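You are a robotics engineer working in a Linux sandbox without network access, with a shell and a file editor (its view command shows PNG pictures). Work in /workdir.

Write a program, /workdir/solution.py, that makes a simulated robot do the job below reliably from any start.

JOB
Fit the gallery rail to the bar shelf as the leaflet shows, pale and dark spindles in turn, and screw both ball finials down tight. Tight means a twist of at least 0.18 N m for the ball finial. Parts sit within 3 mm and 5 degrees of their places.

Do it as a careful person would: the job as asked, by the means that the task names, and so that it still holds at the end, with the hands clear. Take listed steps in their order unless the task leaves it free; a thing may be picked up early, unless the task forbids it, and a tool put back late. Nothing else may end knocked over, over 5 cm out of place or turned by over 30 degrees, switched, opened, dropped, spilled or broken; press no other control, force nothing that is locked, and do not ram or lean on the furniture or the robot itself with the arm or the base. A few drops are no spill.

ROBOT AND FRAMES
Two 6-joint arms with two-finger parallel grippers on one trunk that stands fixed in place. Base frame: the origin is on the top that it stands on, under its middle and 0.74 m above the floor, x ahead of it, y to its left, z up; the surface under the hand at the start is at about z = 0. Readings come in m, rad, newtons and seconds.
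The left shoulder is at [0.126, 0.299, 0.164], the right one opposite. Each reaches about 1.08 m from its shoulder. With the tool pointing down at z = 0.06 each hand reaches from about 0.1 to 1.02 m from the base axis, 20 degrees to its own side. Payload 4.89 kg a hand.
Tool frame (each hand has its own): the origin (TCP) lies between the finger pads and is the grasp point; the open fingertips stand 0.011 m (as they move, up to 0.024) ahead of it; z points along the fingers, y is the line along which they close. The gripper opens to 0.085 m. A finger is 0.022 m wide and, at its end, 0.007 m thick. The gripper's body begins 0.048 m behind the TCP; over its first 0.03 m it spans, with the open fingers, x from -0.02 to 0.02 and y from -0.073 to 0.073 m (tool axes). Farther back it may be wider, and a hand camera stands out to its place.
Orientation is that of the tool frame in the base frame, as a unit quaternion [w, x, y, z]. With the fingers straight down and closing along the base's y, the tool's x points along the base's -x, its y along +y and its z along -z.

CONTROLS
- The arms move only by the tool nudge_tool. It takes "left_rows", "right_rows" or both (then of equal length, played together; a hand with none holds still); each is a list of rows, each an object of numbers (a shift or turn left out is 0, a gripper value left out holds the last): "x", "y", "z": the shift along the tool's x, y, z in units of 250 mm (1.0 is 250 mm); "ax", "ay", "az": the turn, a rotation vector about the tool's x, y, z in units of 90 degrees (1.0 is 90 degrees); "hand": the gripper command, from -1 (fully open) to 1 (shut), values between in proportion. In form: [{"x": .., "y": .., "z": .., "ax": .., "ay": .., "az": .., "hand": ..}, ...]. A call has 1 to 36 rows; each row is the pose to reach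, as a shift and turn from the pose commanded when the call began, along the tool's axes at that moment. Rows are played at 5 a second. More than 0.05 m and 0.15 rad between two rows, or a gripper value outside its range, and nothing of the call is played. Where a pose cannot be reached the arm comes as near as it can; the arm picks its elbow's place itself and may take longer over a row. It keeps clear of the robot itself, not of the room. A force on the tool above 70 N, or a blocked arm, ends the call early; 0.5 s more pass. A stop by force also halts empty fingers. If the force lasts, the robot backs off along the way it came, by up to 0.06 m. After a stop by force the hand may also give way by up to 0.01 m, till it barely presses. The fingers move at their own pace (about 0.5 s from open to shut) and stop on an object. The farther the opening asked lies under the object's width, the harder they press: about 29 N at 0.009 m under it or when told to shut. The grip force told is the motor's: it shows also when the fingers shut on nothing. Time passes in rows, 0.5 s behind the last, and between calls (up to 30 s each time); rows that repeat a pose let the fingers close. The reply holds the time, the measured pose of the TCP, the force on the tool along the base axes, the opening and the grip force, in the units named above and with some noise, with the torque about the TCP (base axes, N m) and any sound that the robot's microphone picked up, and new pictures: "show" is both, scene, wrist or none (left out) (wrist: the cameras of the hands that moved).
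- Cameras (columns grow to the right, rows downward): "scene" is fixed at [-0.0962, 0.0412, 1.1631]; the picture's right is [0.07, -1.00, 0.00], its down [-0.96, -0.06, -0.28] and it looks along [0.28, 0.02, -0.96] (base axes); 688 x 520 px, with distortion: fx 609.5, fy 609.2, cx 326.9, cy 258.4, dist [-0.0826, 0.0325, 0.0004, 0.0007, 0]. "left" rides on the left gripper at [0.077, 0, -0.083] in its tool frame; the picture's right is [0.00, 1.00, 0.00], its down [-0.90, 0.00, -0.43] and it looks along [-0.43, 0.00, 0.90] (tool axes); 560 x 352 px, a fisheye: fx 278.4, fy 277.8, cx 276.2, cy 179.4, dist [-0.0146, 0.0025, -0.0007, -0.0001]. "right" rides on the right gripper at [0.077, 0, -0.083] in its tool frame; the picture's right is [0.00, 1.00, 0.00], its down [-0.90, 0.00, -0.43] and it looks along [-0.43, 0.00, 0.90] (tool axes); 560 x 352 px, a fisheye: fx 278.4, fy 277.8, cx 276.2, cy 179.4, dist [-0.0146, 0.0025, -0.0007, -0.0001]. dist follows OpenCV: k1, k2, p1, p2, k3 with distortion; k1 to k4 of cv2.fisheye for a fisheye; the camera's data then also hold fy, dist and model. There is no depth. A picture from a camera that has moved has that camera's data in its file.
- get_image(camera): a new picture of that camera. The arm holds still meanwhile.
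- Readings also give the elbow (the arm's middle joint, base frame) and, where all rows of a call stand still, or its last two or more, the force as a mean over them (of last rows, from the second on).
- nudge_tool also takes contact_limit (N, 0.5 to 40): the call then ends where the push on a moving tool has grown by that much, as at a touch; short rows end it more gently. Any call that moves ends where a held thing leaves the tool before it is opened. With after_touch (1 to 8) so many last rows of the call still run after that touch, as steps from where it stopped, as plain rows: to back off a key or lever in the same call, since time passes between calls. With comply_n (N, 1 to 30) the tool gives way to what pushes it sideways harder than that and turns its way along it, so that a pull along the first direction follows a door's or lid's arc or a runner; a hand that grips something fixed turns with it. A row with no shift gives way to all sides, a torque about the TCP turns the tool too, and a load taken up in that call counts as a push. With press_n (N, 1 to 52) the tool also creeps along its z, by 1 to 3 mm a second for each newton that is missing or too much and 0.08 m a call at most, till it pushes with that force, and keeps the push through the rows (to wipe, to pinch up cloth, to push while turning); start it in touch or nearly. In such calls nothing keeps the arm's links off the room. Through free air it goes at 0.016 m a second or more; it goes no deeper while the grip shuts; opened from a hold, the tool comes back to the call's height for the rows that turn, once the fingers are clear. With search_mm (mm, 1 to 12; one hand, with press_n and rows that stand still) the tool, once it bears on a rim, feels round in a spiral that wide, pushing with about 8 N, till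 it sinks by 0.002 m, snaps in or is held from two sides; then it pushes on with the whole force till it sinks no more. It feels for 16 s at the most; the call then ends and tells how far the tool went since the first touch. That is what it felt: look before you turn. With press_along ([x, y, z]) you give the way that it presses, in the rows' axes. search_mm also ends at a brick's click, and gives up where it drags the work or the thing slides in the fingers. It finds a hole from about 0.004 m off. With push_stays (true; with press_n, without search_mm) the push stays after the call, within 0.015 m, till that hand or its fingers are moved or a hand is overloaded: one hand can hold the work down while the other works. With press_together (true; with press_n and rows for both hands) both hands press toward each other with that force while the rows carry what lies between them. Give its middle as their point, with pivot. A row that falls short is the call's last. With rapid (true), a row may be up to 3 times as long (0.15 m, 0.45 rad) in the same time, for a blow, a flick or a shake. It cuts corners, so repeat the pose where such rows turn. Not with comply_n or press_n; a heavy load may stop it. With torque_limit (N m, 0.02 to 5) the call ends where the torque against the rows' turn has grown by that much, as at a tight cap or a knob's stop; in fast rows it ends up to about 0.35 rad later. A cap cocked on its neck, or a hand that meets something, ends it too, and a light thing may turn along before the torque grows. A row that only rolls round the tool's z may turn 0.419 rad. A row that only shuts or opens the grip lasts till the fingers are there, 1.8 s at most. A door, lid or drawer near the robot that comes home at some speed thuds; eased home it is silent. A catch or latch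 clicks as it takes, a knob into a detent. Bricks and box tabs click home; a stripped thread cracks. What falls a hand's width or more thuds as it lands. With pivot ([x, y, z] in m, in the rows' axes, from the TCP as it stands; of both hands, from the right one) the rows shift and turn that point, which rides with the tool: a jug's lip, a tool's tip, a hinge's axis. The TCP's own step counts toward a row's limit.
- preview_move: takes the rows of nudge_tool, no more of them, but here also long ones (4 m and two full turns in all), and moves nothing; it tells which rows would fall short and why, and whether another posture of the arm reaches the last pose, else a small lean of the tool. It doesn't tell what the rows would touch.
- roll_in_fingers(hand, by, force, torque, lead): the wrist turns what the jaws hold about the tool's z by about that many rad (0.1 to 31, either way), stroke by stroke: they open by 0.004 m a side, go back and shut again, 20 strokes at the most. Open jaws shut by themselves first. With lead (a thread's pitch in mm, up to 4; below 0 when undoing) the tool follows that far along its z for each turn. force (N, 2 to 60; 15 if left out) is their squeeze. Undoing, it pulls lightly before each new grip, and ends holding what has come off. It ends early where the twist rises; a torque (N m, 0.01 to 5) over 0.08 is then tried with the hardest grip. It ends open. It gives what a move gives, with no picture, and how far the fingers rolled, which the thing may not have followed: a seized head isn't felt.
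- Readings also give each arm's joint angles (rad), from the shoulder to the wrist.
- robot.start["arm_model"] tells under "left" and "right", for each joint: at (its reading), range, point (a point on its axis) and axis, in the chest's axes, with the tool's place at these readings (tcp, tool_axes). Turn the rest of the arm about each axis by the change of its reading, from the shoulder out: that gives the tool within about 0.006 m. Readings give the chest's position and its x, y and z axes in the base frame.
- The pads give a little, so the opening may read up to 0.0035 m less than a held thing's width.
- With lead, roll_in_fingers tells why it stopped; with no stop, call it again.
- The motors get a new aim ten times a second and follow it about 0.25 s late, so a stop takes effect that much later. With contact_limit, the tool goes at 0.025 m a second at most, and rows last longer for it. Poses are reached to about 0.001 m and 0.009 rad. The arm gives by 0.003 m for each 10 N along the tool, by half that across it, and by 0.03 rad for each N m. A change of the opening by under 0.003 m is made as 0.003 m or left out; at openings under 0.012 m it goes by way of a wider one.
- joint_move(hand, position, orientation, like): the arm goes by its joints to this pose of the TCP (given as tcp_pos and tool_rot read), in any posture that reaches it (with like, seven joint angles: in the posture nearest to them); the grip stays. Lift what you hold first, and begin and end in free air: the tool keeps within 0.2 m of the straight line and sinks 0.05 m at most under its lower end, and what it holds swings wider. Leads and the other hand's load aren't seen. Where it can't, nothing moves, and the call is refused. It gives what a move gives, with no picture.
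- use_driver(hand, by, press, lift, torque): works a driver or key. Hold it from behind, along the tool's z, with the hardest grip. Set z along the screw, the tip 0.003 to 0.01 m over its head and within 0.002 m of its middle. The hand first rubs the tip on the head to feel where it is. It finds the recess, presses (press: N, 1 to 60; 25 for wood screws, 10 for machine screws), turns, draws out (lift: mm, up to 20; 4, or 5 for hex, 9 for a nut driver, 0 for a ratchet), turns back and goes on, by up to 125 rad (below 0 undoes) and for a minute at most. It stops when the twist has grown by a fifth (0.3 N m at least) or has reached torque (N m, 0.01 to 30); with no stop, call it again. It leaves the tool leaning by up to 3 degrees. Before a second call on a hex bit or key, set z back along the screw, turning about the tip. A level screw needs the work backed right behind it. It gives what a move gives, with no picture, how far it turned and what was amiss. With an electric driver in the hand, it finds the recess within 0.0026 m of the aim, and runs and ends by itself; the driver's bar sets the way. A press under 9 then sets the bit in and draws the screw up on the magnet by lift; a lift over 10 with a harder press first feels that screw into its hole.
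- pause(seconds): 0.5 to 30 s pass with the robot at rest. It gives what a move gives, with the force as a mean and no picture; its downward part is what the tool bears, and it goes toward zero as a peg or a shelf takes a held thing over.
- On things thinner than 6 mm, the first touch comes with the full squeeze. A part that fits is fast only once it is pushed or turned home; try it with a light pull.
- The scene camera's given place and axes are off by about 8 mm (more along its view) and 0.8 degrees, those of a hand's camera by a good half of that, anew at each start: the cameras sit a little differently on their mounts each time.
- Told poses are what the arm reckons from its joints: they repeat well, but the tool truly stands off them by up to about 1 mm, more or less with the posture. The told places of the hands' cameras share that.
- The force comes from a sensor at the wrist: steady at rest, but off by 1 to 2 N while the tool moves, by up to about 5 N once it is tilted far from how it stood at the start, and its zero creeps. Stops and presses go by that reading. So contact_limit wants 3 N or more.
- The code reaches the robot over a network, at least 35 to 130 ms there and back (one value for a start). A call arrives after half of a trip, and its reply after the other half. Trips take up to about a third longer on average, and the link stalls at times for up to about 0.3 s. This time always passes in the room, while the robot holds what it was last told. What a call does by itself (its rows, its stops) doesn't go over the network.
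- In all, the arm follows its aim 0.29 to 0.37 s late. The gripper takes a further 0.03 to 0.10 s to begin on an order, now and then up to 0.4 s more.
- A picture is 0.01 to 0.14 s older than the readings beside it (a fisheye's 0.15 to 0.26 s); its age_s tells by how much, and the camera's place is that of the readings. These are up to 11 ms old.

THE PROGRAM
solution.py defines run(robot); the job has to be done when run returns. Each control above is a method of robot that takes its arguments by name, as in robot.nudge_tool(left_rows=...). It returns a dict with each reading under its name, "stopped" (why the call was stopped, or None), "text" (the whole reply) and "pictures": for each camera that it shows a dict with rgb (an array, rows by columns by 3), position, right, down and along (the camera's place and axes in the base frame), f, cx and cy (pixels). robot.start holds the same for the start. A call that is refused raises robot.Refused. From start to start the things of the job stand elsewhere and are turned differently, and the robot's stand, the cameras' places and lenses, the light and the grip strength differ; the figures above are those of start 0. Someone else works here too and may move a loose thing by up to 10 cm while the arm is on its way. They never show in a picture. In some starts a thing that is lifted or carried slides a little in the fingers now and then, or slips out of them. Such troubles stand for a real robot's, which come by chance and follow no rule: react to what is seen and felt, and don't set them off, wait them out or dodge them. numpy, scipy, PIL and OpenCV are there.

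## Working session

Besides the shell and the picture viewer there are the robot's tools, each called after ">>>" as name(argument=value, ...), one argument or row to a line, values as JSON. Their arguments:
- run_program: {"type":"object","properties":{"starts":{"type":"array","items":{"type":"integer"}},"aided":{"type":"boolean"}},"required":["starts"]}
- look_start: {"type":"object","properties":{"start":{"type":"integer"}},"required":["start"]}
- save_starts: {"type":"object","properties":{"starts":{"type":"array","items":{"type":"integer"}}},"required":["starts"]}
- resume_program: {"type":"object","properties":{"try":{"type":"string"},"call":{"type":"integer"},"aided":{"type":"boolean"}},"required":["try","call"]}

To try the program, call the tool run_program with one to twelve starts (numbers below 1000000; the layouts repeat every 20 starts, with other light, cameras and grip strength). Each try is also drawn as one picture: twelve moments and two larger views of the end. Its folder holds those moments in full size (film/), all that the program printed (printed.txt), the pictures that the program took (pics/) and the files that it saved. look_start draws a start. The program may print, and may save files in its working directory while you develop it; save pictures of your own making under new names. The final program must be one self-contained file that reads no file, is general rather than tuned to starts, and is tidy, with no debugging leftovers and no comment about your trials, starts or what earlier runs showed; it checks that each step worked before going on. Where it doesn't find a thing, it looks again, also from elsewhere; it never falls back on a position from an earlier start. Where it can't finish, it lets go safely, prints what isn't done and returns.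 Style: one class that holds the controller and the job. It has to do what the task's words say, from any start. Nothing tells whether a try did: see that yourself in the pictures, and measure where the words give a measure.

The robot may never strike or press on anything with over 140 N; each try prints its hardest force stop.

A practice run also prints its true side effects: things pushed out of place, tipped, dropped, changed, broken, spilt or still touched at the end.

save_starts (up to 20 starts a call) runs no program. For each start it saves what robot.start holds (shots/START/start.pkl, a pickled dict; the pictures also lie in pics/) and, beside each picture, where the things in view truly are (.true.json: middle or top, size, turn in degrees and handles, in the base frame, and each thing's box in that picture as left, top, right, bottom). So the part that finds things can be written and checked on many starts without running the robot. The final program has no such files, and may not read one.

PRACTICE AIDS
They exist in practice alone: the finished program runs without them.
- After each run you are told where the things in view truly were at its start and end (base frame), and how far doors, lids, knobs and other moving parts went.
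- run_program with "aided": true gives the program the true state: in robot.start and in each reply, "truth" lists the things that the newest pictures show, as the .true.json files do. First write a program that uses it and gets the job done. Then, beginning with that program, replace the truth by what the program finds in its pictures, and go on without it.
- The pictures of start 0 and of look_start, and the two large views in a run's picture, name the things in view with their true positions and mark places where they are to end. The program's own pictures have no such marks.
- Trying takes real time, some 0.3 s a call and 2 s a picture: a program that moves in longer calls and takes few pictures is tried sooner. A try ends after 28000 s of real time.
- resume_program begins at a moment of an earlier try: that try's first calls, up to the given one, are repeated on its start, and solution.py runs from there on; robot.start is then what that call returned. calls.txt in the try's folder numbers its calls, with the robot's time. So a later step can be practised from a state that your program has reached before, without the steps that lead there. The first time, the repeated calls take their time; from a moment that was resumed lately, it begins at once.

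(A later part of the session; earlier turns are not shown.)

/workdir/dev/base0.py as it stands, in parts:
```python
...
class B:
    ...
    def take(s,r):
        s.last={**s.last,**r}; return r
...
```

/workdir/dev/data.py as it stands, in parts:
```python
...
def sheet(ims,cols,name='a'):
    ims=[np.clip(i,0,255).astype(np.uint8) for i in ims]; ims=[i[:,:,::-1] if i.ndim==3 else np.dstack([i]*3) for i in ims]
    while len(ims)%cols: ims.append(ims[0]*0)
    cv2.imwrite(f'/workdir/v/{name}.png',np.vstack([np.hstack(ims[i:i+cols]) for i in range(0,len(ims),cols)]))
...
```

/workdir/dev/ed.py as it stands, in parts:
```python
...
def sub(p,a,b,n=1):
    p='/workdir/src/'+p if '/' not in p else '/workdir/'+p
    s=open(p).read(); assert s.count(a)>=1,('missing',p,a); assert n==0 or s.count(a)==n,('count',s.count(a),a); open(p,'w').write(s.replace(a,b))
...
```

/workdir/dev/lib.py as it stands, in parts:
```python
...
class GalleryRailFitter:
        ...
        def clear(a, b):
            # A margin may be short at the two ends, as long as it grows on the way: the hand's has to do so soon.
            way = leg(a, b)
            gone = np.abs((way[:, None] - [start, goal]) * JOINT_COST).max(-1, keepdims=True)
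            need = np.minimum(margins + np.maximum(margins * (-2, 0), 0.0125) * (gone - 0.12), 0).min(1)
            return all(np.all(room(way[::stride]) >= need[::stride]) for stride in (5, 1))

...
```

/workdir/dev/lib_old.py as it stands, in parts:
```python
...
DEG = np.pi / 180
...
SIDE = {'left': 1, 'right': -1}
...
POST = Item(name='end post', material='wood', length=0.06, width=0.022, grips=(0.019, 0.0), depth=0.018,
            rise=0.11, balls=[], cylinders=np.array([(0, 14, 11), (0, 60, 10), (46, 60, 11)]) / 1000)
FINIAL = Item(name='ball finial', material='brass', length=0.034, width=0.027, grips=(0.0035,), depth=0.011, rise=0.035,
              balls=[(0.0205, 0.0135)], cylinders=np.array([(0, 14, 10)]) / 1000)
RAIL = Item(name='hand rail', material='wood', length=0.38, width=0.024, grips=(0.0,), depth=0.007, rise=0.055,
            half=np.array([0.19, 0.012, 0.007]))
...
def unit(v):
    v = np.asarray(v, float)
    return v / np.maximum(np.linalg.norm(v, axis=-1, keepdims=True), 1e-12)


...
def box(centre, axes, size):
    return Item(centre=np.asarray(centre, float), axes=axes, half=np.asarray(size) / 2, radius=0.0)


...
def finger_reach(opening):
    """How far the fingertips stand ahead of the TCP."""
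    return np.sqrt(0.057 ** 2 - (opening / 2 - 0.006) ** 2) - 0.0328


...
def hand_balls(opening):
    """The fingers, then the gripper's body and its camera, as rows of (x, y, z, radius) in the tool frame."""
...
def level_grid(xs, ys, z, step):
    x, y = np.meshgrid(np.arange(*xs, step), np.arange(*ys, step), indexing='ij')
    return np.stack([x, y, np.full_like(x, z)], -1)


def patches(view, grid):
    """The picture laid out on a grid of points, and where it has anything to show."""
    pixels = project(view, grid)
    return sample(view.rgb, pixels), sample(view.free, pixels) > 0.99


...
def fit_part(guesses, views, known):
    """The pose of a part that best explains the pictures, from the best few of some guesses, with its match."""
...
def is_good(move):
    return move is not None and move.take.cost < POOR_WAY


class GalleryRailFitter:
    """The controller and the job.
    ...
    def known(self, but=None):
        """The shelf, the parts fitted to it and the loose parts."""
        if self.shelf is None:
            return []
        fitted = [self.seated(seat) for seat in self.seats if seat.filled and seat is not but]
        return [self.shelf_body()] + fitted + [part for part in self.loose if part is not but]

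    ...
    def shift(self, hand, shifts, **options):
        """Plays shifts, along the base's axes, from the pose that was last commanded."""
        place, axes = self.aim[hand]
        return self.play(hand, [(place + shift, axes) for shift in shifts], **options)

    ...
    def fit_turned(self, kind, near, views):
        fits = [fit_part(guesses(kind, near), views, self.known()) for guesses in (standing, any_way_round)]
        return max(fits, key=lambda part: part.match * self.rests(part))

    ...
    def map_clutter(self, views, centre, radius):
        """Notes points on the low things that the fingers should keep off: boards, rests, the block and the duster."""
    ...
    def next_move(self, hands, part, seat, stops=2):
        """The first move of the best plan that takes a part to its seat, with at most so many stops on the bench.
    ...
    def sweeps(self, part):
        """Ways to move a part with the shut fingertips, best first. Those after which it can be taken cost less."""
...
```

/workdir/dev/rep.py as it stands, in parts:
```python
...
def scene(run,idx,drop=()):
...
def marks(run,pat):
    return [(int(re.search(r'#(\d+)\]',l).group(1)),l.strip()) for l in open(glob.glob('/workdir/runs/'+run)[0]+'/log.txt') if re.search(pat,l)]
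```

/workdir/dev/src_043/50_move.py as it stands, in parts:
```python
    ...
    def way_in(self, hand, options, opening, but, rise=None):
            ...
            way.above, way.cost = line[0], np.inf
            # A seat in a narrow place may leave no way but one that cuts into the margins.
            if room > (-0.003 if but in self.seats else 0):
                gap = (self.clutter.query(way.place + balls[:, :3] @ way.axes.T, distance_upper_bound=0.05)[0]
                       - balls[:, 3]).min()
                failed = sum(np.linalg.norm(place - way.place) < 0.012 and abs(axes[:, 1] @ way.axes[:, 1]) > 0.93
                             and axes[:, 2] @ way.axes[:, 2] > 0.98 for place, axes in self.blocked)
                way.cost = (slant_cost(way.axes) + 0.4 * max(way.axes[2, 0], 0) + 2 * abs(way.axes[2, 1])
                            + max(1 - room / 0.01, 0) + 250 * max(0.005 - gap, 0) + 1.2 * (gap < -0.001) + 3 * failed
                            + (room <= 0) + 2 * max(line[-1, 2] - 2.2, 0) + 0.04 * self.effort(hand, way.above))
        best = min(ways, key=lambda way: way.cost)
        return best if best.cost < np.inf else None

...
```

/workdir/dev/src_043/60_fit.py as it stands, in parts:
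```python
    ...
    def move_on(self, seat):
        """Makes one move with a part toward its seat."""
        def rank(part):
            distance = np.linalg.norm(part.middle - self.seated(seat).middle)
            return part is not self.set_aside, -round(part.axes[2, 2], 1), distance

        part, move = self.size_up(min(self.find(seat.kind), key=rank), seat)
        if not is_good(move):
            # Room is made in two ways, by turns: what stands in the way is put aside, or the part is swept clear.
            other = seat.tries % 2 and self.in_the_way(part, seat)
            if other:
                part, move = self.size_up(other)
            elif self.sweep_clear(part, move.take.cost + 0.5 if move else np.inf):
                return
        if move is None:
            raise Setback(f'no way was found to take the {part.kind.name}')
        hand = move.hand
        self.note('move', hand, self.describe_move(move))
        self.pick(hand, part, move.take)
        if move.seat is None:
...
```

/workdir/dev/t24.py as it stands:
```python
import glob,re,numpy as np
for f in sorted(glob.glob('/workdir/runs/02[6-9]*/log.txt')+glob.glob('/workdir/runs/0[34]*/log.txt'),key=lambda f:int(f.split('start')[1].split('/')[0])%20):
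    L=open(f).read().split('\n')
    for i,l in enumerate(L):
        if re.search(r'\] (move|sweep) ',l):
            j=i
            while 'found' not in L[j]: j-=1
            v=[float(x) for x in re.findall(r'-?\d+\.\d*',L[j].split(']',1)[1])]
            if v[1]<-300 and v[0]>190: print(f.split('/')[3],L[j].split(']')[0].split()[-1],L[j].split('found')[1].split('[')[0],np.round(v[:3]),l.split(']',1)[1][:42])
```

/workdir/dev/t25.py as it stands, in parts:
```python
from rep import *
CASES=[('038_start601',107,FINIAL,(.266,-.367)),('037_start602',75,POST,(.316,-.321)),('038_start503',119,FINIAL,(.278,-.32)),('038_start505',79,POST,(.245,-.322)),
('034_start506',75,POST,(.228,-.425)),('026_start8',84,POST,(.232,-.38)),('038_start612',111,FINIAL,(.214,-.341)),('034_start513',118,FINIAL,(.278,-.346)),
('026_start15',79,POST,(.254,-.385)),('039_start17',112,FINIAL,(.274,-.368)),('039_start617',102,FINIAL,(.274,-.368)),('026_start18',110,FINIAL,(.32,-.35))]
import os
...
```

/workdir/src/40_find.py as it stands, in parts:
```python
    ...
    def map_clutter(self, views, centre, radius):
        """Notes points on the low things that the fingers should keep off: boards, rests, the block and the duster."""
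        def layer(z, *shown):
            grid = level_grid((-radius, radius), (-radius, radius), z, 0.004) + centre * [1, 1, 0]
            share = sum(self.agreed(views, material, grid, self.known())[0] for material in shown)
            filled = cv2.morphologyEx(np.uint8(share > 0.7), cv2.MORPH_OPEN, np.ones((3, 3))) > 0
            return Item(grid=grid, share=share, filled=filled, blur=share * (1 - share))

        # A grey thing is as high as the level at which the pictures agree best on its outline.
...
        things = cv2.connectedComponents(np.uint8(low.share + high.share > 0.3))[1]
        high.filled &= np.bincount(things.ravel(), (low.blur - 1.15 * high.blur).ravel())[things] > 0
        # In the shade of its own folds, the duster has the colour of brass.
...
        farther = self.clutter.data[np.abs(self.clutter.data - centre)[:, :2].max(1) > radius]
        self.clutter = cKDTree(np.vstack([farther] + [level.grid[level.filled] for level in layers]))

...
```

View /workdir/v/a.png

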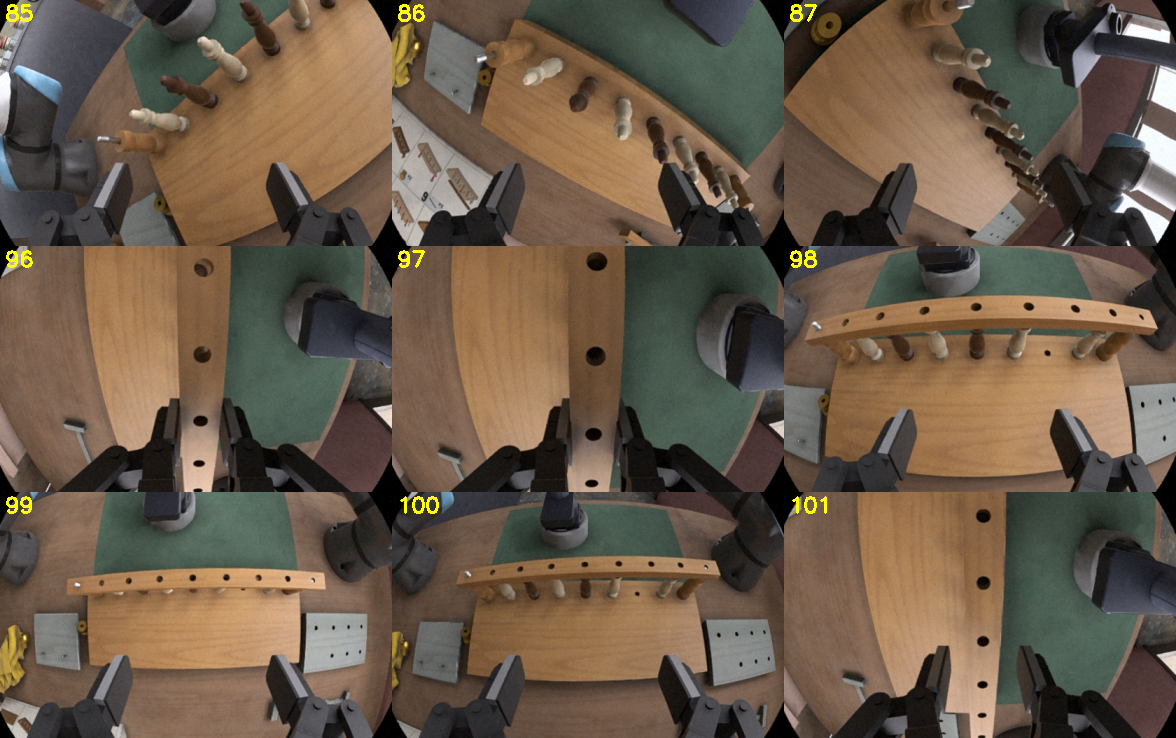

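```bash
cd /workdir; for r in 513 617 602 601 600; do echo "== $r"; sed -n '/STEP ball finial/,$p' runs/044_start$r/log.txt | grep -E "found ball|move|sweep|gripped|SETB" | grep -v "t0 m" | grep -v "to seat" | cut -c1-125 | head -30; done; grep -c sweep runs/044*/log.txt
```

```text
== 513
[360 983 #109]   found ball finial [ 252.5 -232.9   21.9] t77 m0.89 err[-0.5  0.1 -0.1] tilt 78
[360 983 #109] move left lean -45 open 45 cost 0.7/2.6 to bench [440. 100.  17.] t0
[364 993 #110]   gripped 0.0276 [0.  0.1 1.6] [ 0.2 -0.2  0.5]
[380 1033 #114]   gripped 0.0276 [-0.7  0.1  0.9] [-0.3 -0.1  0.5]
[409 1299 #121]   found ball finial [ 278.3 -346.3   13.2] t81 m0.85 err[-0.7 -0.3  0.2] tilt 81
[409 1299 #121] move left lean -45 open 37 cost 2.5/4.6 to bench [440. 160.  17.] t0
[413 1311 #122] SETBACK the fingers stopped 5 mm short of the ball finial
[420 1330 #125]   found ball finial [ 278.5 -346.4   13.4] t79 m0.87 err[-0.5 -0.4  0.4] tilt 81
[420 1330 #125] move left lean 55 open 37 cost 2.0/4.8 to bench [440. 160.  17.] t0
[424 1339 #126] SETBACK the fingers stopped 5 mm short of the ball finial
[432 1362 #129]   found ball finial [ 278.3 -346.4   12.9] t80 m0.86 err[-0.7 -0.4 -0.1] tilt 81
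[432 1362 #129] move left lean 55 open 37 cost 2.0/4.8 to bench [440. 100.  17.] t0
[437 1378 #130] SETBACK the fingers stopped 6 mm short of the ball finial
[445 1401 #133]   found ball finial [ 278.5 -346.5   13.1] t79 m0.85 err[-0.5 -0.5  0.1] tilt 81
[445 1401 #133] move left lean -90 open 37 cost 1.9/6.1 to bench [440. 100.  13.] t81
[449 1412 #134] SETBACK the fingers stopped 5 mm short of the ball finial
[456 1433 #137]   found ball finial [ 278.6 -346.5   13.5] t78 m0.87 err[-0.4 -0.5  0.5] tilt 81
[456 1433 #137] move left lean 70 open 37 cost 1.9/6.2 to bench [440. 100.  13.] t81
[460 1443 #138] SETBACK the fingers stopped 4 mm short of the ball finial
[468 1465 #141]   found ball finial [ 278.4 -346.5   13. ] t79 m0.84 err[-0.6 -0.5 -0. ] tilt 81
[468 1465 #141] move left lean -90 open 37 cost 2.3/6.5 to bench [440. 100.  13.] t81
[472 1476 #142]   gripped 0.0273 [0.  0.3 3.9] [0.2 0.3 1.8]
[484 1508 #145]   found ball finial [439.1 100.9  12.9] t81 m0.88 err[ 0.1 -0.1 -0.1] tilt 81
[484 1508 #145] move left lean -45 open 45 cost 0.8/3.0 to bench [440. 160.  17.] t0
[488 1518 #146]   gripped 0.0273 [2.3 0.1 0.1] [0.3 0.1 0.3]
[490 1526 #146] SETBACK the left arm was stopped on its way: stopped in row 26 (left hand): the held thing left the tool; the
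[510 1572 #154]   found ball finial [551.5 225.2  13. ] t71 m0.90 err[0.5 0.2 0. ] tilt 81
[517 1594 #157]   found ball finial [551.1 225.3  12.6] t80 m0.90 err[ 0.1  0.3 -0.4] tilt 81
[517 1594 #157] move left lean 35 open 45 cost 0.9/3.1 to bench [460. 160.  17.] t0
[521 1602 #158]   gripped 0.0273 [ 3.   0.7 -3.3] [-0.5 -0.2  0. ]
== 617
[358 932 #103]   found ball finial [ 274.3 -367.7   14.1] t90 m0.70 err[ 0.3 -0.7  1.1] tilt 81
[358 932 #103] move left lean -110 open 45 cost 2.5/7.3 to bench [440. 100.  13.] t81
[364 956 #104]   gripped 0.0273 [-0.2 -1.1  0.3] [-1.6 -0.9  1.3]
[368 975 #104] SETBACK the left arm was stopped on its way: stopped in row 4 (left hand): the held thing left the tool; the c
[385 1005 #111]   found ball finial [381.6 -29.9  12.3] t82 m0.89 err[-0.4  0.1 -0.7] tilt 81
[391 1021 #114]   found ball finial [382.3 -29.7  12.6] t79 m0.87 err[ 0.3  0.3 -0.4] tilt 81
[391 1021 #114] move left lean -45 open 45 cost 0.8/2.6 to bench [440.  40.  17.] t0
[395 1032 #115]   gripped 0.0273 [ 0.4 -1.4 -0.3] [ 0.2  0.1 -0.3]
[411 1071 #119]   gripped 0.0275 [ 1.1 -0.6 -0.5] [ 0.  -0.1  0.2]
[440 1340 #126]   found ball finial [ 240.  -164.3   16.8] t160 m0.79 err[-0.  -0.3  0.8] tilt 162
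[442 1352 #126] sweep left [ 89.4 -10.4   0. ] 1.0 [  3.9  34.  -94. ]
[452 1377 #129]   found ball finial [ 319.1 -168.    12.6] t78 m0.86 err[ 0.1  0.  -0.4] tilt 81
[452 1377 #129] move left lean 55 open 45 cost 1.1/3.9 to bench [440. 100.  17.] t0
[456 1387 #130]   gripped 0.0275 [ 0.1 -0.1 -0.5] [-0.1  0.6  0.3]
[474 1437 #134]   gripped 0.0275 [0.4 0.9 0. ] [-1.4  1.7 -0.4]
== 602
[331 860 #96]   gripped 0.0276 [0.4 0.  1.1] [-1.5  0.3 -0.2]
[361 1104 #103]   found ball finial [ 146.1 -172.4   12.8] t81 m0.88 err[-0.9  0.6 -0.2] tilt 81
[362 1113 #103] sweep left [-80.1 -41.    0. ] 1.7 [-29.3  57.2 -76.6]
[372 1142 #106]   found ball finial [ 124.8 -175.1   12.9] t82 m0.90 err[-1.2 -0.1 -0.1] tilt 81
[372 1142 #106] move left lean -45 open 45 cost 2.3/4.5 to bench [400. 100.  17.] t0
[376 1153 #107] SETBACK the fingers stopped 9 mm short of the ball finial
[383 1176 #110]   found ball finial [ 124.6 -175.2   12.8] t82 m0.88 err[-1.4 -0.2 -0.2] tilt 81
[383 1176 #110] move left lean 55 open 37 cost 2.1/4.9 to bench [400. 100.  17.] t0
[388 1189 #111]   gripped 0.0276 [ 3.2 -0.2  3.9] [0.5 0.6 0.9]
[406 1240 #115]   gripped 0.0276 [0.3 0.  0.8] [ 1.3 -1.  -0.3]
== 601
[345 915 #95]   found ball finial [ 276.1 -198.2   21.8] t78 m0.86 err[ 0.1 -0.2 -0.2] tilt 81
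[345 915 #95] move left lean 55 open 45 cost 0.3/2.7 to bench [440.  40.  17.] t0
[349 923 #96]   gripped 0.0274 [-0.9 -0.3  0.2] [-1.1 -1.   0.5]
[365 963 #100]   gripped 0.0274 [-0.3 -0.7  0.4] [-0.4 -0.2 -0. ]
[396 1197 #107]   found ball finial [ 266.3 -366.9   14.1] t80 m0.75 err[ 0.3 -0.9  1.1] tilt 81
[396 1197 #107] move right lean 45 open 45 cost 2.4/4.7 to bench [420.  40.  17.] t0
[400 1207 #108]   gripped 0.0263 [ 0.  -1.5  0.6] [-0.3 -2.8  0.5]
[416 1246 #112]   gripped 0.0277 [ 0.1 -0.4  0.3] [-0.   0.6  0.4]
== 600
[372 1071 #108]   gripped 0.0272 [-0.1  0.4  3.4] [-0.6 -0.4  0.3]
[400 1302 #115]   found ball finial [ 178.4 -152.5   22.3] t82 m0.89 err[0.4 0.5 0.3] tilt 81
[401 1326 #115] sweep left [-90.   -0.1   0. ] 0.5 [ -0.   34.2 -94. ]
[419 1375 #121]   found ball finial [ 131.8 -184.8   12.2] t77 m0.92 err[ 0.8 -0.8 -0.8] tilt 81
[419 1375 #121] SETBACK the ball finial was not where it had been
[427 1404 #124]   found ball finial [ 132.1 -184.2   12.9] t79 m0.92 err[ 1.1 -0.2 -0.1] tilt 81
[427 1404 #124] move left lean -90 open 37 cost 0.6/5.2 to bench [460. 100.  13.] t81
[431 1417 #125]   gripped 0.0272 [ 1.5 -0.4  2.1] [-0.1 -0.3  0. ]
[443 1450 #128]   found ball finial [460.6  98.7  12.5] t80 m0.84 err[-0.4 -0.3 -0.5] tilt 81
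[443 1450 #128] move left lean -45 open 45 cost 1.1/3.5 to bench [460. 160.  17.] t0
[448 1470 #129]   gripped 0.0272 [-0.1 -0.3  0.6] [-0.4  0.3  0.4]
[466 1529 #133]   gripped 0.0276 [-0.3  0.1 -0.8] [ 0.1 -0.3  0.3]
runs/044_start15/log.txt:0
runs/044_start503/log.txt:0
runs/044_start506/log.txt:0
runs/044_start513/log.txt:0
runs/044_start600/log.txt:1
runs/044_start601/log.txt:0
runs/044_start602/log.txt:1
runs/044_start617/log.txt:1
runs/044_start717/log.txt:0
runs/044_start8/log.txt:0
```

```bash
cd /workdir/dev; python t24.py | grep 044; cat > t26.py <<'E'
from rep import *
import lib_old,time,sys
CASES=[('044_start513',121,FINIAL,(.278,-.346)),('044_start513',129,FINIAL,(.278,-.346)),('044_start601',107,FINIAL,(.266,-.367)),('038_start601',107,FINIAL,(.266,-.367)),('044_start617',103,FINIAL,(.274,-.368)),('039_start17',112,FINIAL,(.274,-.368)),('038_start503',119,FINIAL,(.278,-.32)),('038_start505',79,POST,(.245,-.322)),('038_start612',111,FINIAL,(.214,-.341))]
for r,c in (('044_start506',(.228,-.425)),('044_start8',(.232,-.38)),('044_start15',(.254,-.385))):
    for n,l in marks(r,'found end post'):
        v=[float(x) for x in re.findall(r'-?\d+\.\d*',l.split(']',1)[1])]
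        if n>40 and np.hypot(v[0]/1000-c[0],v[1]/1000-c[1])<.01: CASES.append((r,n,POST,c)); break
ims=[]
for run,n,kind,c in CASES:
  for ver in map(int,sys.argv[1]):
    f,V=scene(run,[n-3,n-2,n-1]); c3=np.append(c,.013); f.quiet=True
    f.leaflet=box([0.56,-0.3,0.135],np.eye(3),[0.2,0.44,0.27])
    old=min(f.loose,key=lambda p:np.linalg.norm(p.middle-c3)); f.loose.remove(old)
    p=max(fit_part([old],V,f.known()),f.fit_turned(kind,old.middle,V),key=lambda p:p.match); f.loose.append(p)
    for r in (.15,.07): (f.map_clutter if ver else lambda *a: lib_old.GalleryRailFitter.map_clutter(f,*a))(V,p.middle,r)
    seat=[s for s in f.seats if s.kind is kind and not s.filled][0]
    m=f.next_move(SIDE,p,seat); w=m.take
    tip=w.place+w.axes[:,2]*finger_reach(kind.width)
    print(run,ver,m.hand,'lean %.0f open %.0f tipz %.1f roll %.0f cost %.1f/%.1f'%(np.arctan2(w.hold.axes[0,2],-w.hold.axes[2,2])/DEG,w.opening*1000,tip[2]*1000,np.arcsin(w.axes[2,1])/DEG,w.cost,m.cost),'' if is_good(m) else [(s.hand[0],np.round(s.shift[:2]*1000).tolist(),round(float(s.cost),1)) for s in f.sweeps(p)[:2]],flush=True)
    g=level_grid((-.06,.06),(-.06,.06),.008,.0005)+c3*[1,1,0]
    v=max(V,key=lambda v:unit(v.eye-c3)[2]); im=np.ascontiguousarray(patches(v,g)[0])
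    for q in f.clutter.data:
        if q[2]<.021: cv2.circle(im,tuple(((q-g[0,0])[[1,0]]/.0005).astype(int)),1 if q[2]<.015 else 2,(0,0,255) if q[2]<.015 else (255,0,0),-1)
    for b in hand_balls(w.opening)[0]:
        q=w.place+w.axes@b[:3]
        if q[2]<.03 and b[3]<.004: cv2.circle(im,tuple(((q-g[0,0])[[1,0]]/.0005).astype(int)),7,(255,255,255) if q[2]<.014 else (0,255,0),1)
    ims.append(im)
sheet(ims,4)
E
python t26.py 1
```

```text
044_start601 #107  ball finial  [ 266. -367.   14.]  move right lean 45 open 45 cost 2.4/4.7 t
044_start602 #75  end post  [ 316. -321.   11.]  move left lean -55 open 40 cost 1.7/4.1 t
044_start503 #110  ball finial  [ 279. -320.   14.]  move left lean -90 open 37 cost 1.8/6.2 t
044_start506 #75  end post  [ 228. -425.   13.]  move left lean -55 open 40 cost 1.9/4.4 t
044_start8 #66  end post  [ 321. -311.   39.]  move left lean -0 open 40 cost 0.0/0.1 to
044_start8 #78  end post  [ 233. -381.   11.]  move left lean -45 open 40 cost 2.6/4.8 t
044_start513 #121  ball finial  [ 278. -346.   13.]  move left lean -45 open 37 cost 2.5/4.6 t
044_start513 #125  ball finial  [ 278. -346.   13.]  move left lean 55 open 37 cost 2.0/4.8 to
044_start513 #129  ball finial  [ 278. -346.   13.]  move left lean 55 open 37 cost 2.0/4.8 to
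044_start513 #133  ball finial  [ 278. -346.   13.]  move left lean -90 open 37 cost 1.9/6.1 t
044_start513 #137  ball finial  [ 279. -346.   14.]  move left lean 70 open 37 cost 1.9/6.2 to
044_start513 #141  ball finial  [ 278. -346.   13.]  move left lean -90 open 37 cost 2.3/6.5 t
044_start15 #79  end post  [ 254. -385.   13.]  move left lean -55 open 40 cost 0.9/3.3 t
044_start617 #103  ball finial  [ 274. -368.   14.]  move left lean -110 open 45 cost 2.5/7.3 
044_start513 1 left lean -90 open 37 tipz 11.0 roll -15 cost 1.9/6.4 
044_start513 1 left lean -90 open 37 tipz 10.9 roll -15 cost 1.9/6.4 
044_start601 1 left lean -90 open 45 tipz 12.1 roll -15 cost 2.3/6.7 
038_start601 1 right lean 55 open 45 tipz 13.7 roll 15 cost 2.9/6.5 [('l', [-90.0, -2.0], 0.6), ('l', [-86.0, -25.0], 0.6)]
044_start617 1 left lean 55 open 45 tipz 15.7 roll -15 cost 4.6/7.1 [('l', [-89.0, -14.0], 0.5), ('l', [-90.0, 9.0], 0.9)]
039_start17 1 left lean 55 open 45 tipz 14.9 roll -15 cost 4.5/7.0 [('l', [87.0, 23.0], 0.6), ('l', [-90.0, 0.0], 0.7)]
038_start503 1 left lean -90 open 37 tipz 13.1 roll -30 cost 1.8/6.2 
038_start505 1 left lean -55 open 40 tipz 10.3 roll 0 cost 0.9/3.6 
038_start612 1 left lean -125 open 45 tipz 4.2 roll -0 cost 0.3/5.7 
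044_start506 1 left lean -45 open 40 tipz 15.0 roll 15 cost 1.7/4.5 
044_start8 1 left lean -45 open 40 tipz 9.4 roll 0 cost 2.5/5.3 
044_start15 1 left lean -55 open 40 tipz 9.7 roll 0 cost 0.9/3.6 
```

View /workdir/v/a.png

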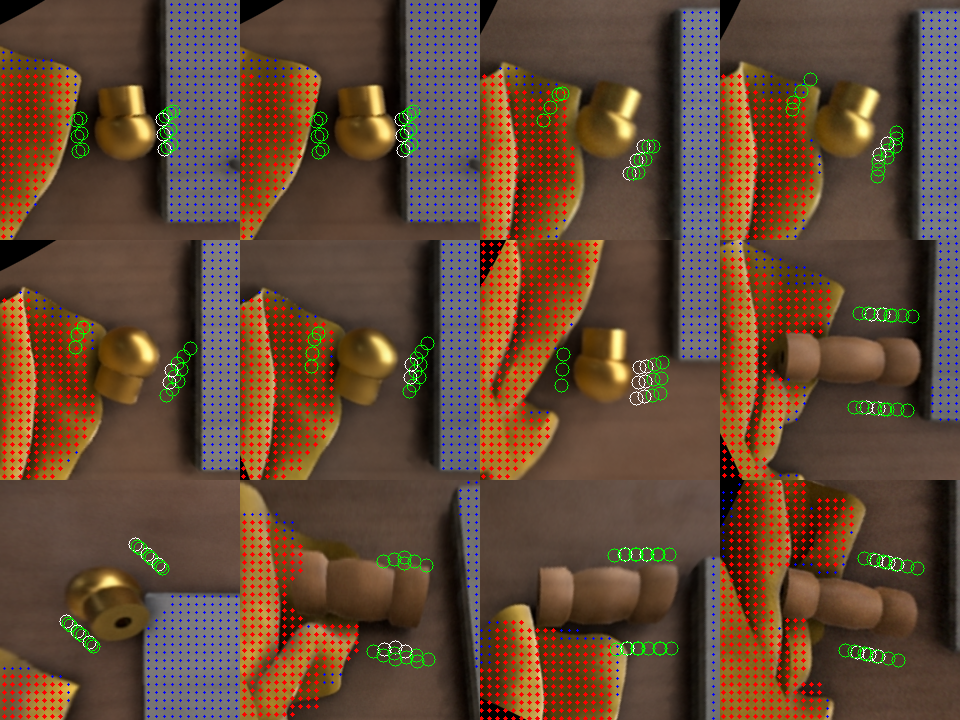

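```bash
cd /workdir/dev; python - <<'E'
from ed import *
sub('40_find.py',"""        # In the shade of its own folds, the duster has the colour of brass.
        layers = [low, high] + [layer(z, 'cloth', 'brass') for z in np.arange(0.004, 0.03, 0.004)]
""","""        # In shade the duster has the colour of brass. The fingers keep from above it too, lest they pinch up a fold.
        duster = np.any([layer(z, 'cloth', 'brass').filled for z in (0.006, 0.014, 0.022)], 0)
        folds = [low.grid[duster] + up * Z for up in np.arange(0, 0.026, 0.004)]
""")
sub('40_find.py',"np.vstack([farther] + [level.grid[level.filled] for level in layers])","np.vstack([farther, low.grid[low.filled], high.grid[high.filled], *folds])")
sub('50_move.py',"1.2 * (gap < -0.001)","1.2 * (gap < 0.002)")
E
./mk.sh job.py; python t26.py 1
```

```text
044_start513 1 left lean -90 open 37 tipz 12.4 roll -15 cost 2.7/7.5 [('l', [-85.0, -29.0], 0.5), ('l', [44.0, -9.0], 0.7)]
044_start513 1 left lean -90 open 37 tipz 12.4 roll -15 cost 2.7/7.5 [('l', [-85.0, -29.0], 0.5), ('l', [44.0, -9.0], 0.7)]
044_start601 1 right lean 55 open 45 tipz 14.6 roll 15 cost 4.6/8.2 [('l', [-90.0, -2.0], 0.6), ('l', [86.0, 25.0], 0.9)]
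038_start601 1 right lean 55 open 45 tipz 13.7 roll 15 cost 4.6/8.2 [('l', [-90.0, -2.0], 0.6), ('l', [-86.0, -25.0], 0.8)]
044_start617 1 left lean 55 open 45 tipz 15.7 roll -15 cost 4.8/7.3 [('l', [89.0, 14.0], 0.6), ('l', [82.0, 37.0], 0.9)]
039_start17 1 left lean 55 open 45 tipz 14.9 roll -15 cost 4.8/7.2 [('l', [87.0, 23.0], 0.6), ('l', [-90.0, 0.0], 0.8)]
038_start503 1 right lean 55 open 45 tipz 14.1 roll 15 cost 4.5/8.0 [('l', [68.0, 59.0], 3.5), ('l', [51.0, 74.0], 3.5)]
038_start505 1 left lean -55 open 40 tipz 10.3 roll 0 cost 0.9/3.6 
038_start612 1 left lean -125 open 45 tipz 4.2 roll -0 cost 0.3/5.7 
044_start506 1 left lean -45 open 40 tipz 15.0 roll 15 cost 1.7/4.5 
044_start8 1 left lean -55 open 40 tipz 8.0 roll 0 cost 3.7/6.7 [('r', [-43.0, -12.0], 2.9), ('l', [-65.0, 62.0], 3.5)]
044_start15 1 left lean -55 open 40 tipz 9.7 roll 0 cost 0.9/3.6 
```

View /workdir/v/a.png

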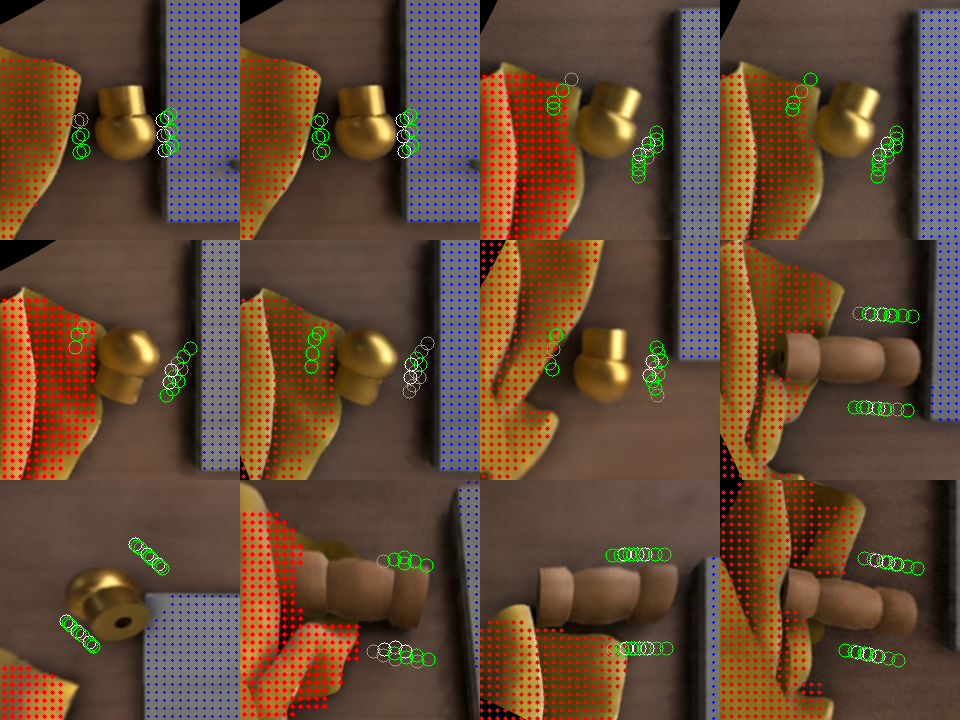

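```bash
cd /workdir/dev; cat > t27.py <<'E'
# replay of the first pick of every post/finial/rail in logged runs: old vs new plan
from rep import *
import lib_old,sys
seen=set()
for run in sys.argv[1:]:
    run=run.split('/')[-1]; L=marks(run,r'\] (  found|move|sweep) '); out=[]; done=[]
    for (n0,a),(n,b) in zip(L,L[1:]):
        if 'found' in b or 'found' not in a or n0!=n: continue
        v=np.array([float(x) for x in re.findall(r'-?\d+\.\d*',a.split(']',1)[1])][:3])/1000
        if 'spindle' in a and ' t0 ' in a or (v[0]>.38 and v[1]>-.1 and 'rail' not in a) or any(np.linalg.norm(v-d)<.01 for d in done): continue
        done.append(v)
        f,V=scene(run,[n-3,n-2,n-1]); f.quiet=True; f.hand=V[0].hand
        f.leaflet=box([0.56,-0.3,0.135],np.eye(3),[0.2,0.44,0.27])
        old=min(f.loose,key=lambda p:np.linalg.norm(p.middle-v)+(p.kind.name not in a)); f.loose.remove(old); kind=old.kind
        p=fit_part([old],V,f.known())
        if kind is not RAIL: p=max(p,f.fit_turned(kind,v,V),key=lambda p:p.match)
        f.loose.append(p); f.map_clutter(V,p.middle,.15)
        seat=[s for s in f.seats if s.kind is kind and not s.filled][0]
        m=f.next_move(SIDE,p,seat); was=b.split('cost ')[1].split('/')[0] if 'move' in b else 'sw'
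        s='' if is_good(m) else f.sweeps(p)[:1]
        out.append('%s %s>%s%s'%(kind.name.split()[1][0],was,m and '%.1f'%m.take.cost,'' if is_good(m) else ' SW%s'%[(np.round(w.shift[:2]*1000).tolist(),round(float(w.cost),1)) for w in s]))
    print(run,' | '.join(out),flush=True)
E
R=../runs; (python t27.py $R/044_start{600,602,506,15,617} $R/038_start{604,505} > /tmp/a.txt 2>&1 & python t27.py $R/038_start{507,609,612,614,536,519} $R/037_start511 > /tmp/b.txt 2>&1; wait); cat /tmp/a.txt /tmp/b.txt | cut -c1-260
```

```text
044_start600 s 1.4>1.4 | p 0.0>0.1 | p 0.0>0.1 | r 0.1>0.1 | f 0.1>0.1 | f sw>3.7 SW[([-90.0, -0.0], 0.7)] | f 0.6>0.7
044_start602 p 0.3>0.3 | p 1.7>1.7 | r 0.0>0.1 | f 0.0>0.1 | f sw>2.9 SW[([-80.0, -41.0], 1.8)] | f 2.3>2.4
044_start506 p 0.0>0.1 | p 1.9>1.7 | r 0.0>0.1 | f 1.4>1.1 | f 0.8>0.8
044_start15 p 1.0>1.0 | p 0.9>0.9 | r 0.0>0.1 | f 0.0>0.1 | f 0.3>0.4
044_start617 p 0.0>0.1 | p 0.8>0.8 | r 0.1>0.1 | r 0.0>0.2 | f 2.5>4.8 SW[([89.0, 16.0], 0.8)] | f sw>3.1 SW[([-45.0, -7.0], 1.4)] | f 1.1>1.2
038_start604 p 0.1>0.2 | p 0.9>0.9 | r 0.0>0.1 | r 0.0>0.1 | f 1.9>2.0 | f 0.1>0.2
038_start505 p 0.8>0.8 | p 0.6>0.9 | r 0.2>0.2 | f 0.9>0.9 | f 0.0>0.3
038_start507 s 0.8>0.8 | p 0.0>0.1 | p 0.9>0.9 | r 0.0>0.1 | r 0.0>0.1 | f 0.8>1.0 | f 2.0>2.0
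038_start609 p 0.0>0.1 | p 1.0>0.9 | r 0.0>0.1 | f 0.0>0.1 | f 0.8>0.8
038_start612 p 0.0>0.2 | p 0.5>0.7 | r 0.2>0.2 | f 0.9>1.0 | f 0.1>0.3
038_start614 p 0.1>0.2 | p 0.7>0.8 | r 0.1>0.1 | f 0.0>0.1 | f 0.4>0.4 | f 0.8>0.8
038_start536 p 0.0>0.1 | p 0.0>0.1 | r 0.1>0.1 | f sw>2.9 SW[([75.0, -50.0], 1.0)] | f 0.7>0.7 | f 0.8>0.8
038_start519 p 0.0>0.1 | p 1.2>1.2 | r 0.0>0.1 | f 1.4>1.4 | f 2.0>2.1
037_start511 s 1.0>0.9 | s 1.1>1.1 | p 0.0>0.1 | p 1.2>1.2 | r 0.0>0.1 | f 0.0>0.1 | f 1.6>1.8
```

```bash
cd /workdir/dev; python - <<'E'
from ed import *
sub('60_fit.py',"""        if not is_good(move):
            # Room is made in two ways, by turns: what stands in the way is put aside, or the part is swept clear.
""","""        # Room is made in two ways, by turns: what stands in the way is put aside, or the part is swept clear.
        # Since neither may help, a poor move has its turn as well.
        if not is_good(move) and (move is None or seat.tries % 5):
""")
E
./mk.sh job.py; (timeout 550 python t14.py 5 5 11 3 17 8 > /tmp/a.txt 2>&1 & timeout 550 python t14.py 6 5 0 6 13 4 > /tmp/b.txt 2>&1; wait); cat /tmp/a.txt /tmp/b.txt | cut -c1-150
```

```text
11 spin 6 off [330. 336.] yaw 90 aside hand rail [460. 270.]; take r 0.1/3.0 5s
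11 post 8 on  [180.  25.] yaw -24 take r 1.6/3.5 1s
11 spin 2 off [147. 451.] yaw 98 STUCK 2s
11 spin 2 on  [138. 233.] yaw -93 take r 1.6/2.6 1s
11 spin 5 off [303. 449.] yaw 86 push r [ -2. -45.]; push r [ 2. 45.]; push r [ -2. -45.]; push r [ 2. 45.]; push r [ -2. -45.]; push r [ 2. 45.]; pus
3 spin 5 off [107. 310.] yaw 0 POOR 3.7 6s
3 spin 3 off [ 74. 534.] yaw 59 STUCK 4s
3 spin 3 off [183. 302.] yaw -178 push r [90.  3.]; take r 1.2/4.3 7s
3 spin 6 off [290. 503.] yaw -90 take r 1.4/4.8 2s
3 spin 3 off [210. 295.] yaw 164 push r [-43.  12.]; push r [-43.  12.]; take r 2.2/5.6 7s
17 fini 10 off [ 234. -368.] yaw -68 push l [-70.  56.]; take l 2.0/5.1 9s
17 fini 10 off [ 190. -167.] yaw 36 push l [-45.  -5.]; take l 0.9/5.4 7s
17 spin 0 off [126. 292.] yaw -73 take r 1.7/4.9 2s
17 spin 1 on  [219. 205.] yaw -173 take r 1.1/4.0 2s
17 spin 1 off [185. 326.] yaw 71 take r 1.7/5.0 2s
8 post 7 off [ 172. -293.] yaw 37 take l 0.9/3.7 1s
8 fini 10 off [293. -72.] yaw -13 take r 0.8/3.1 1s
8 fini 10 off [ 184. -272.] yaw -179 take l 1.5/4.6 1s
8 spin 0 on  [200. 184.] yaw 122 take r 1.1/4.0 2s
8 spin 4 off [147. 222.] yaw -88 take r 1.6/4.5 2s
0 spin 5 on  [225. 179.] yaw -82 take r 1.1/4.3 3s
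0 post 8 off [ 338. -323.] yaw -13 take l 0.4/5.4 8s
0 spin 5 off [299. 512.] yaw -88 push r [-1. 45.]; take r 1.4/4.9 8s
0 spin 3 off [137. 322.] yaw 75 take r 1.1/4.7 4s
0 fini 10 off [ 168. -355.] yaw -3 take l 0.7/3.9 1s
6 spin 1 off [150. 321.] yaw 75 take r 1.2/4.4 3s
6 fini 10 off [  85. -330.] yaw 82 take l 1.4/4.5 1s
6 fini 10 off [  77. -328.] yaw 28 push l [ 77. -46.]; take l 1.1/4.0 7s
6 spin 3 off [158. 356.] yaw 89 push r [-39. -22.]; take r 1.1/4.6 13s
6 post 8 off [116. -85.] yaw -94 STUCK 6s
13 spin 6 off [105. 199.] yaw -21 take r 1.0/3.9 2s
13 fini 10 off [ 340. -308.] yaw -90 take l 0.8/5.4 4s
13 fini 11 off [ 198. -313.] yaw -91 take l 1.0/5.2 2s
13 spin 5 on  [205. 224.] yaw 178 take r 1.1/4.0 2s
13 spin 0 off [263. 250.] yaw 2 push r [90.  4.]; take r 0.8/3.7 6s
4 fini 10 on  [119. -64.] yaw -89 push l [44. 78.]; take l 2.0/4.8 7s
4 spin 6 off [290. 511.] yaw 92 aside hand rail [520. 310.]; take r 1.4/4.9 5s
4 spin 3 on  [141. 135.] yaw -121 take r 1.2/4.0 3s
4 spin 5 on  [183. 270.] yaw -5 take r 1.6/2.7 1s
4 spin 4 off [271. 284.] yaw 175 take r 0.6/4.0 2s
```

```bash
cd /workdir && ls && ls dev | head -80 && cat dev/mk.sh && ls runs | tail -15 && wc -l src/*.py && diff -r src dev/src_043 | head -150
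```

```text
dev
pics
runs
shots
solution.py
src
start0
v
allcalls.txt
base0.py
cam0.py
data.py
dbg.py
e1.py
e10.py
e11.py
e12.py
e13.py
e2.py
e3.py
e4.py
e5.py
e6.py
e7.py
e8.py
e9.py
e_probe.py
ed.py
final.py
final_build.py
hops.py
job.py
kin_test.py
lib.py
lib_old.py
log.txt
mk.sh
mock.py
p.py
rep.py
sheet.py
shots.pkl
src_034
src_038
src_040
src_041
src_043
strip.py
sum.sh
sum13.sh
t.py
t1.py
t10.py
t11.py
t12.py
t12b.py
t13.py
t14.py
t15.py
t16.py
t17.py
t18.py
t19.py
t2.py
t20.py
t21.py
t22.py
t23.py
t24.py
t25.py
t26.py
t27.py
t3.py
t4.py
t5.py
t6.py
t7.py
t8.py
t9.py
tp.py
x_common.py
#!/bin/bash
# mk.sh experiment.py -> solution.py (dev build);  lib.py = importable copy
cd /workdir; cat src/[0-8]*.py > dev/lib.py; cat dev/lib.py dev/dbg.py $(for f in "$@"; do echo dev/$f; done) > solution.py
043_start718
043_start719
043_start720
043_start724
043_start725
044_start15
044_start503
044_start506
044_start513
044_start600
044_start601
044_start602
044_start617
044_start717
044_start8
   108 src/00_head.py
    92 src/10_geom.py
    82 src/12_fit.py
   323 src/14_parts.py
   406 src/20_class.py
   156 src/30_shelf.py
   152 src/40_find.py
   302 src/50_move.py
   342 src/60_fit.py
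  1963 total
diff -r src/40_find.py dev/src_043/40_find.py
107c107
<         def layer(z, *shown):
---
>         def layer(material, z):
109c109
<             share = sum(self.agreed(views, material, grid, self.known())[0] for material in shown)
---
>             share = self.agreed(views, material, grid)[0]
114c114
<         low, high = layer(0.006, 'grey'), layer(0.02, 'grey')
---
>         low, high = layer('grey', 0.006), layer('grey', 0.02)
117,119c117
<         # In shade the duster has the colour of brass. The fingers keep from above it too, lest they pinch up a fold.
<         duster = np.any([layer(z, 'cloth', 'brass').filled for z in (0.006, 0.014, 0.022)], 0)
<         folds = [low.grid[duster] + up * Z for up in np.arange(0, 0.026, 0.004)]
---
>         layers = [low, high] + [layer('cloth', z) for z in (0.006, 0.014, 0.022, 0.03)]
121c119
<         self.clutter = cKDTree(np.vstack([farther, low.grid[low.filled], high.grid[high.filled], *folds]))
---
>         self.clutter = cKDTree(np.vstack([farther] + [level.grid[level.filled] for level in layers]))
diff -r src/50_move.py dev/src_043/50_move.py
30c30
<                             + max(1 - room / 0.01, 0) + 250 * max(0.005 - gap, 0) + 1.2 * (gap < 0.002) + 3 * failed
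---
>                             + max(1 - room / 0.01, 0) + 250 * max(0.005 - gap, 0) + 1.2 * (gap < -0.001) + 3 * failed
diff -r src/60_fit.py dev/src_043/60_fit.py
228,230c228,229
<         # Room is made in two ways, by turns: what stands in the way is put aside, or the part is swept clear.
<         # Since neither may help, a poor move has its turn as well.
<         if not is_good(move) and (move is None or seat.tries % 5):
---
>         if not is_good(move):
>             # Room is made in two ways, by turns: what stands in the way is put aside, or the part is swept clear.
```

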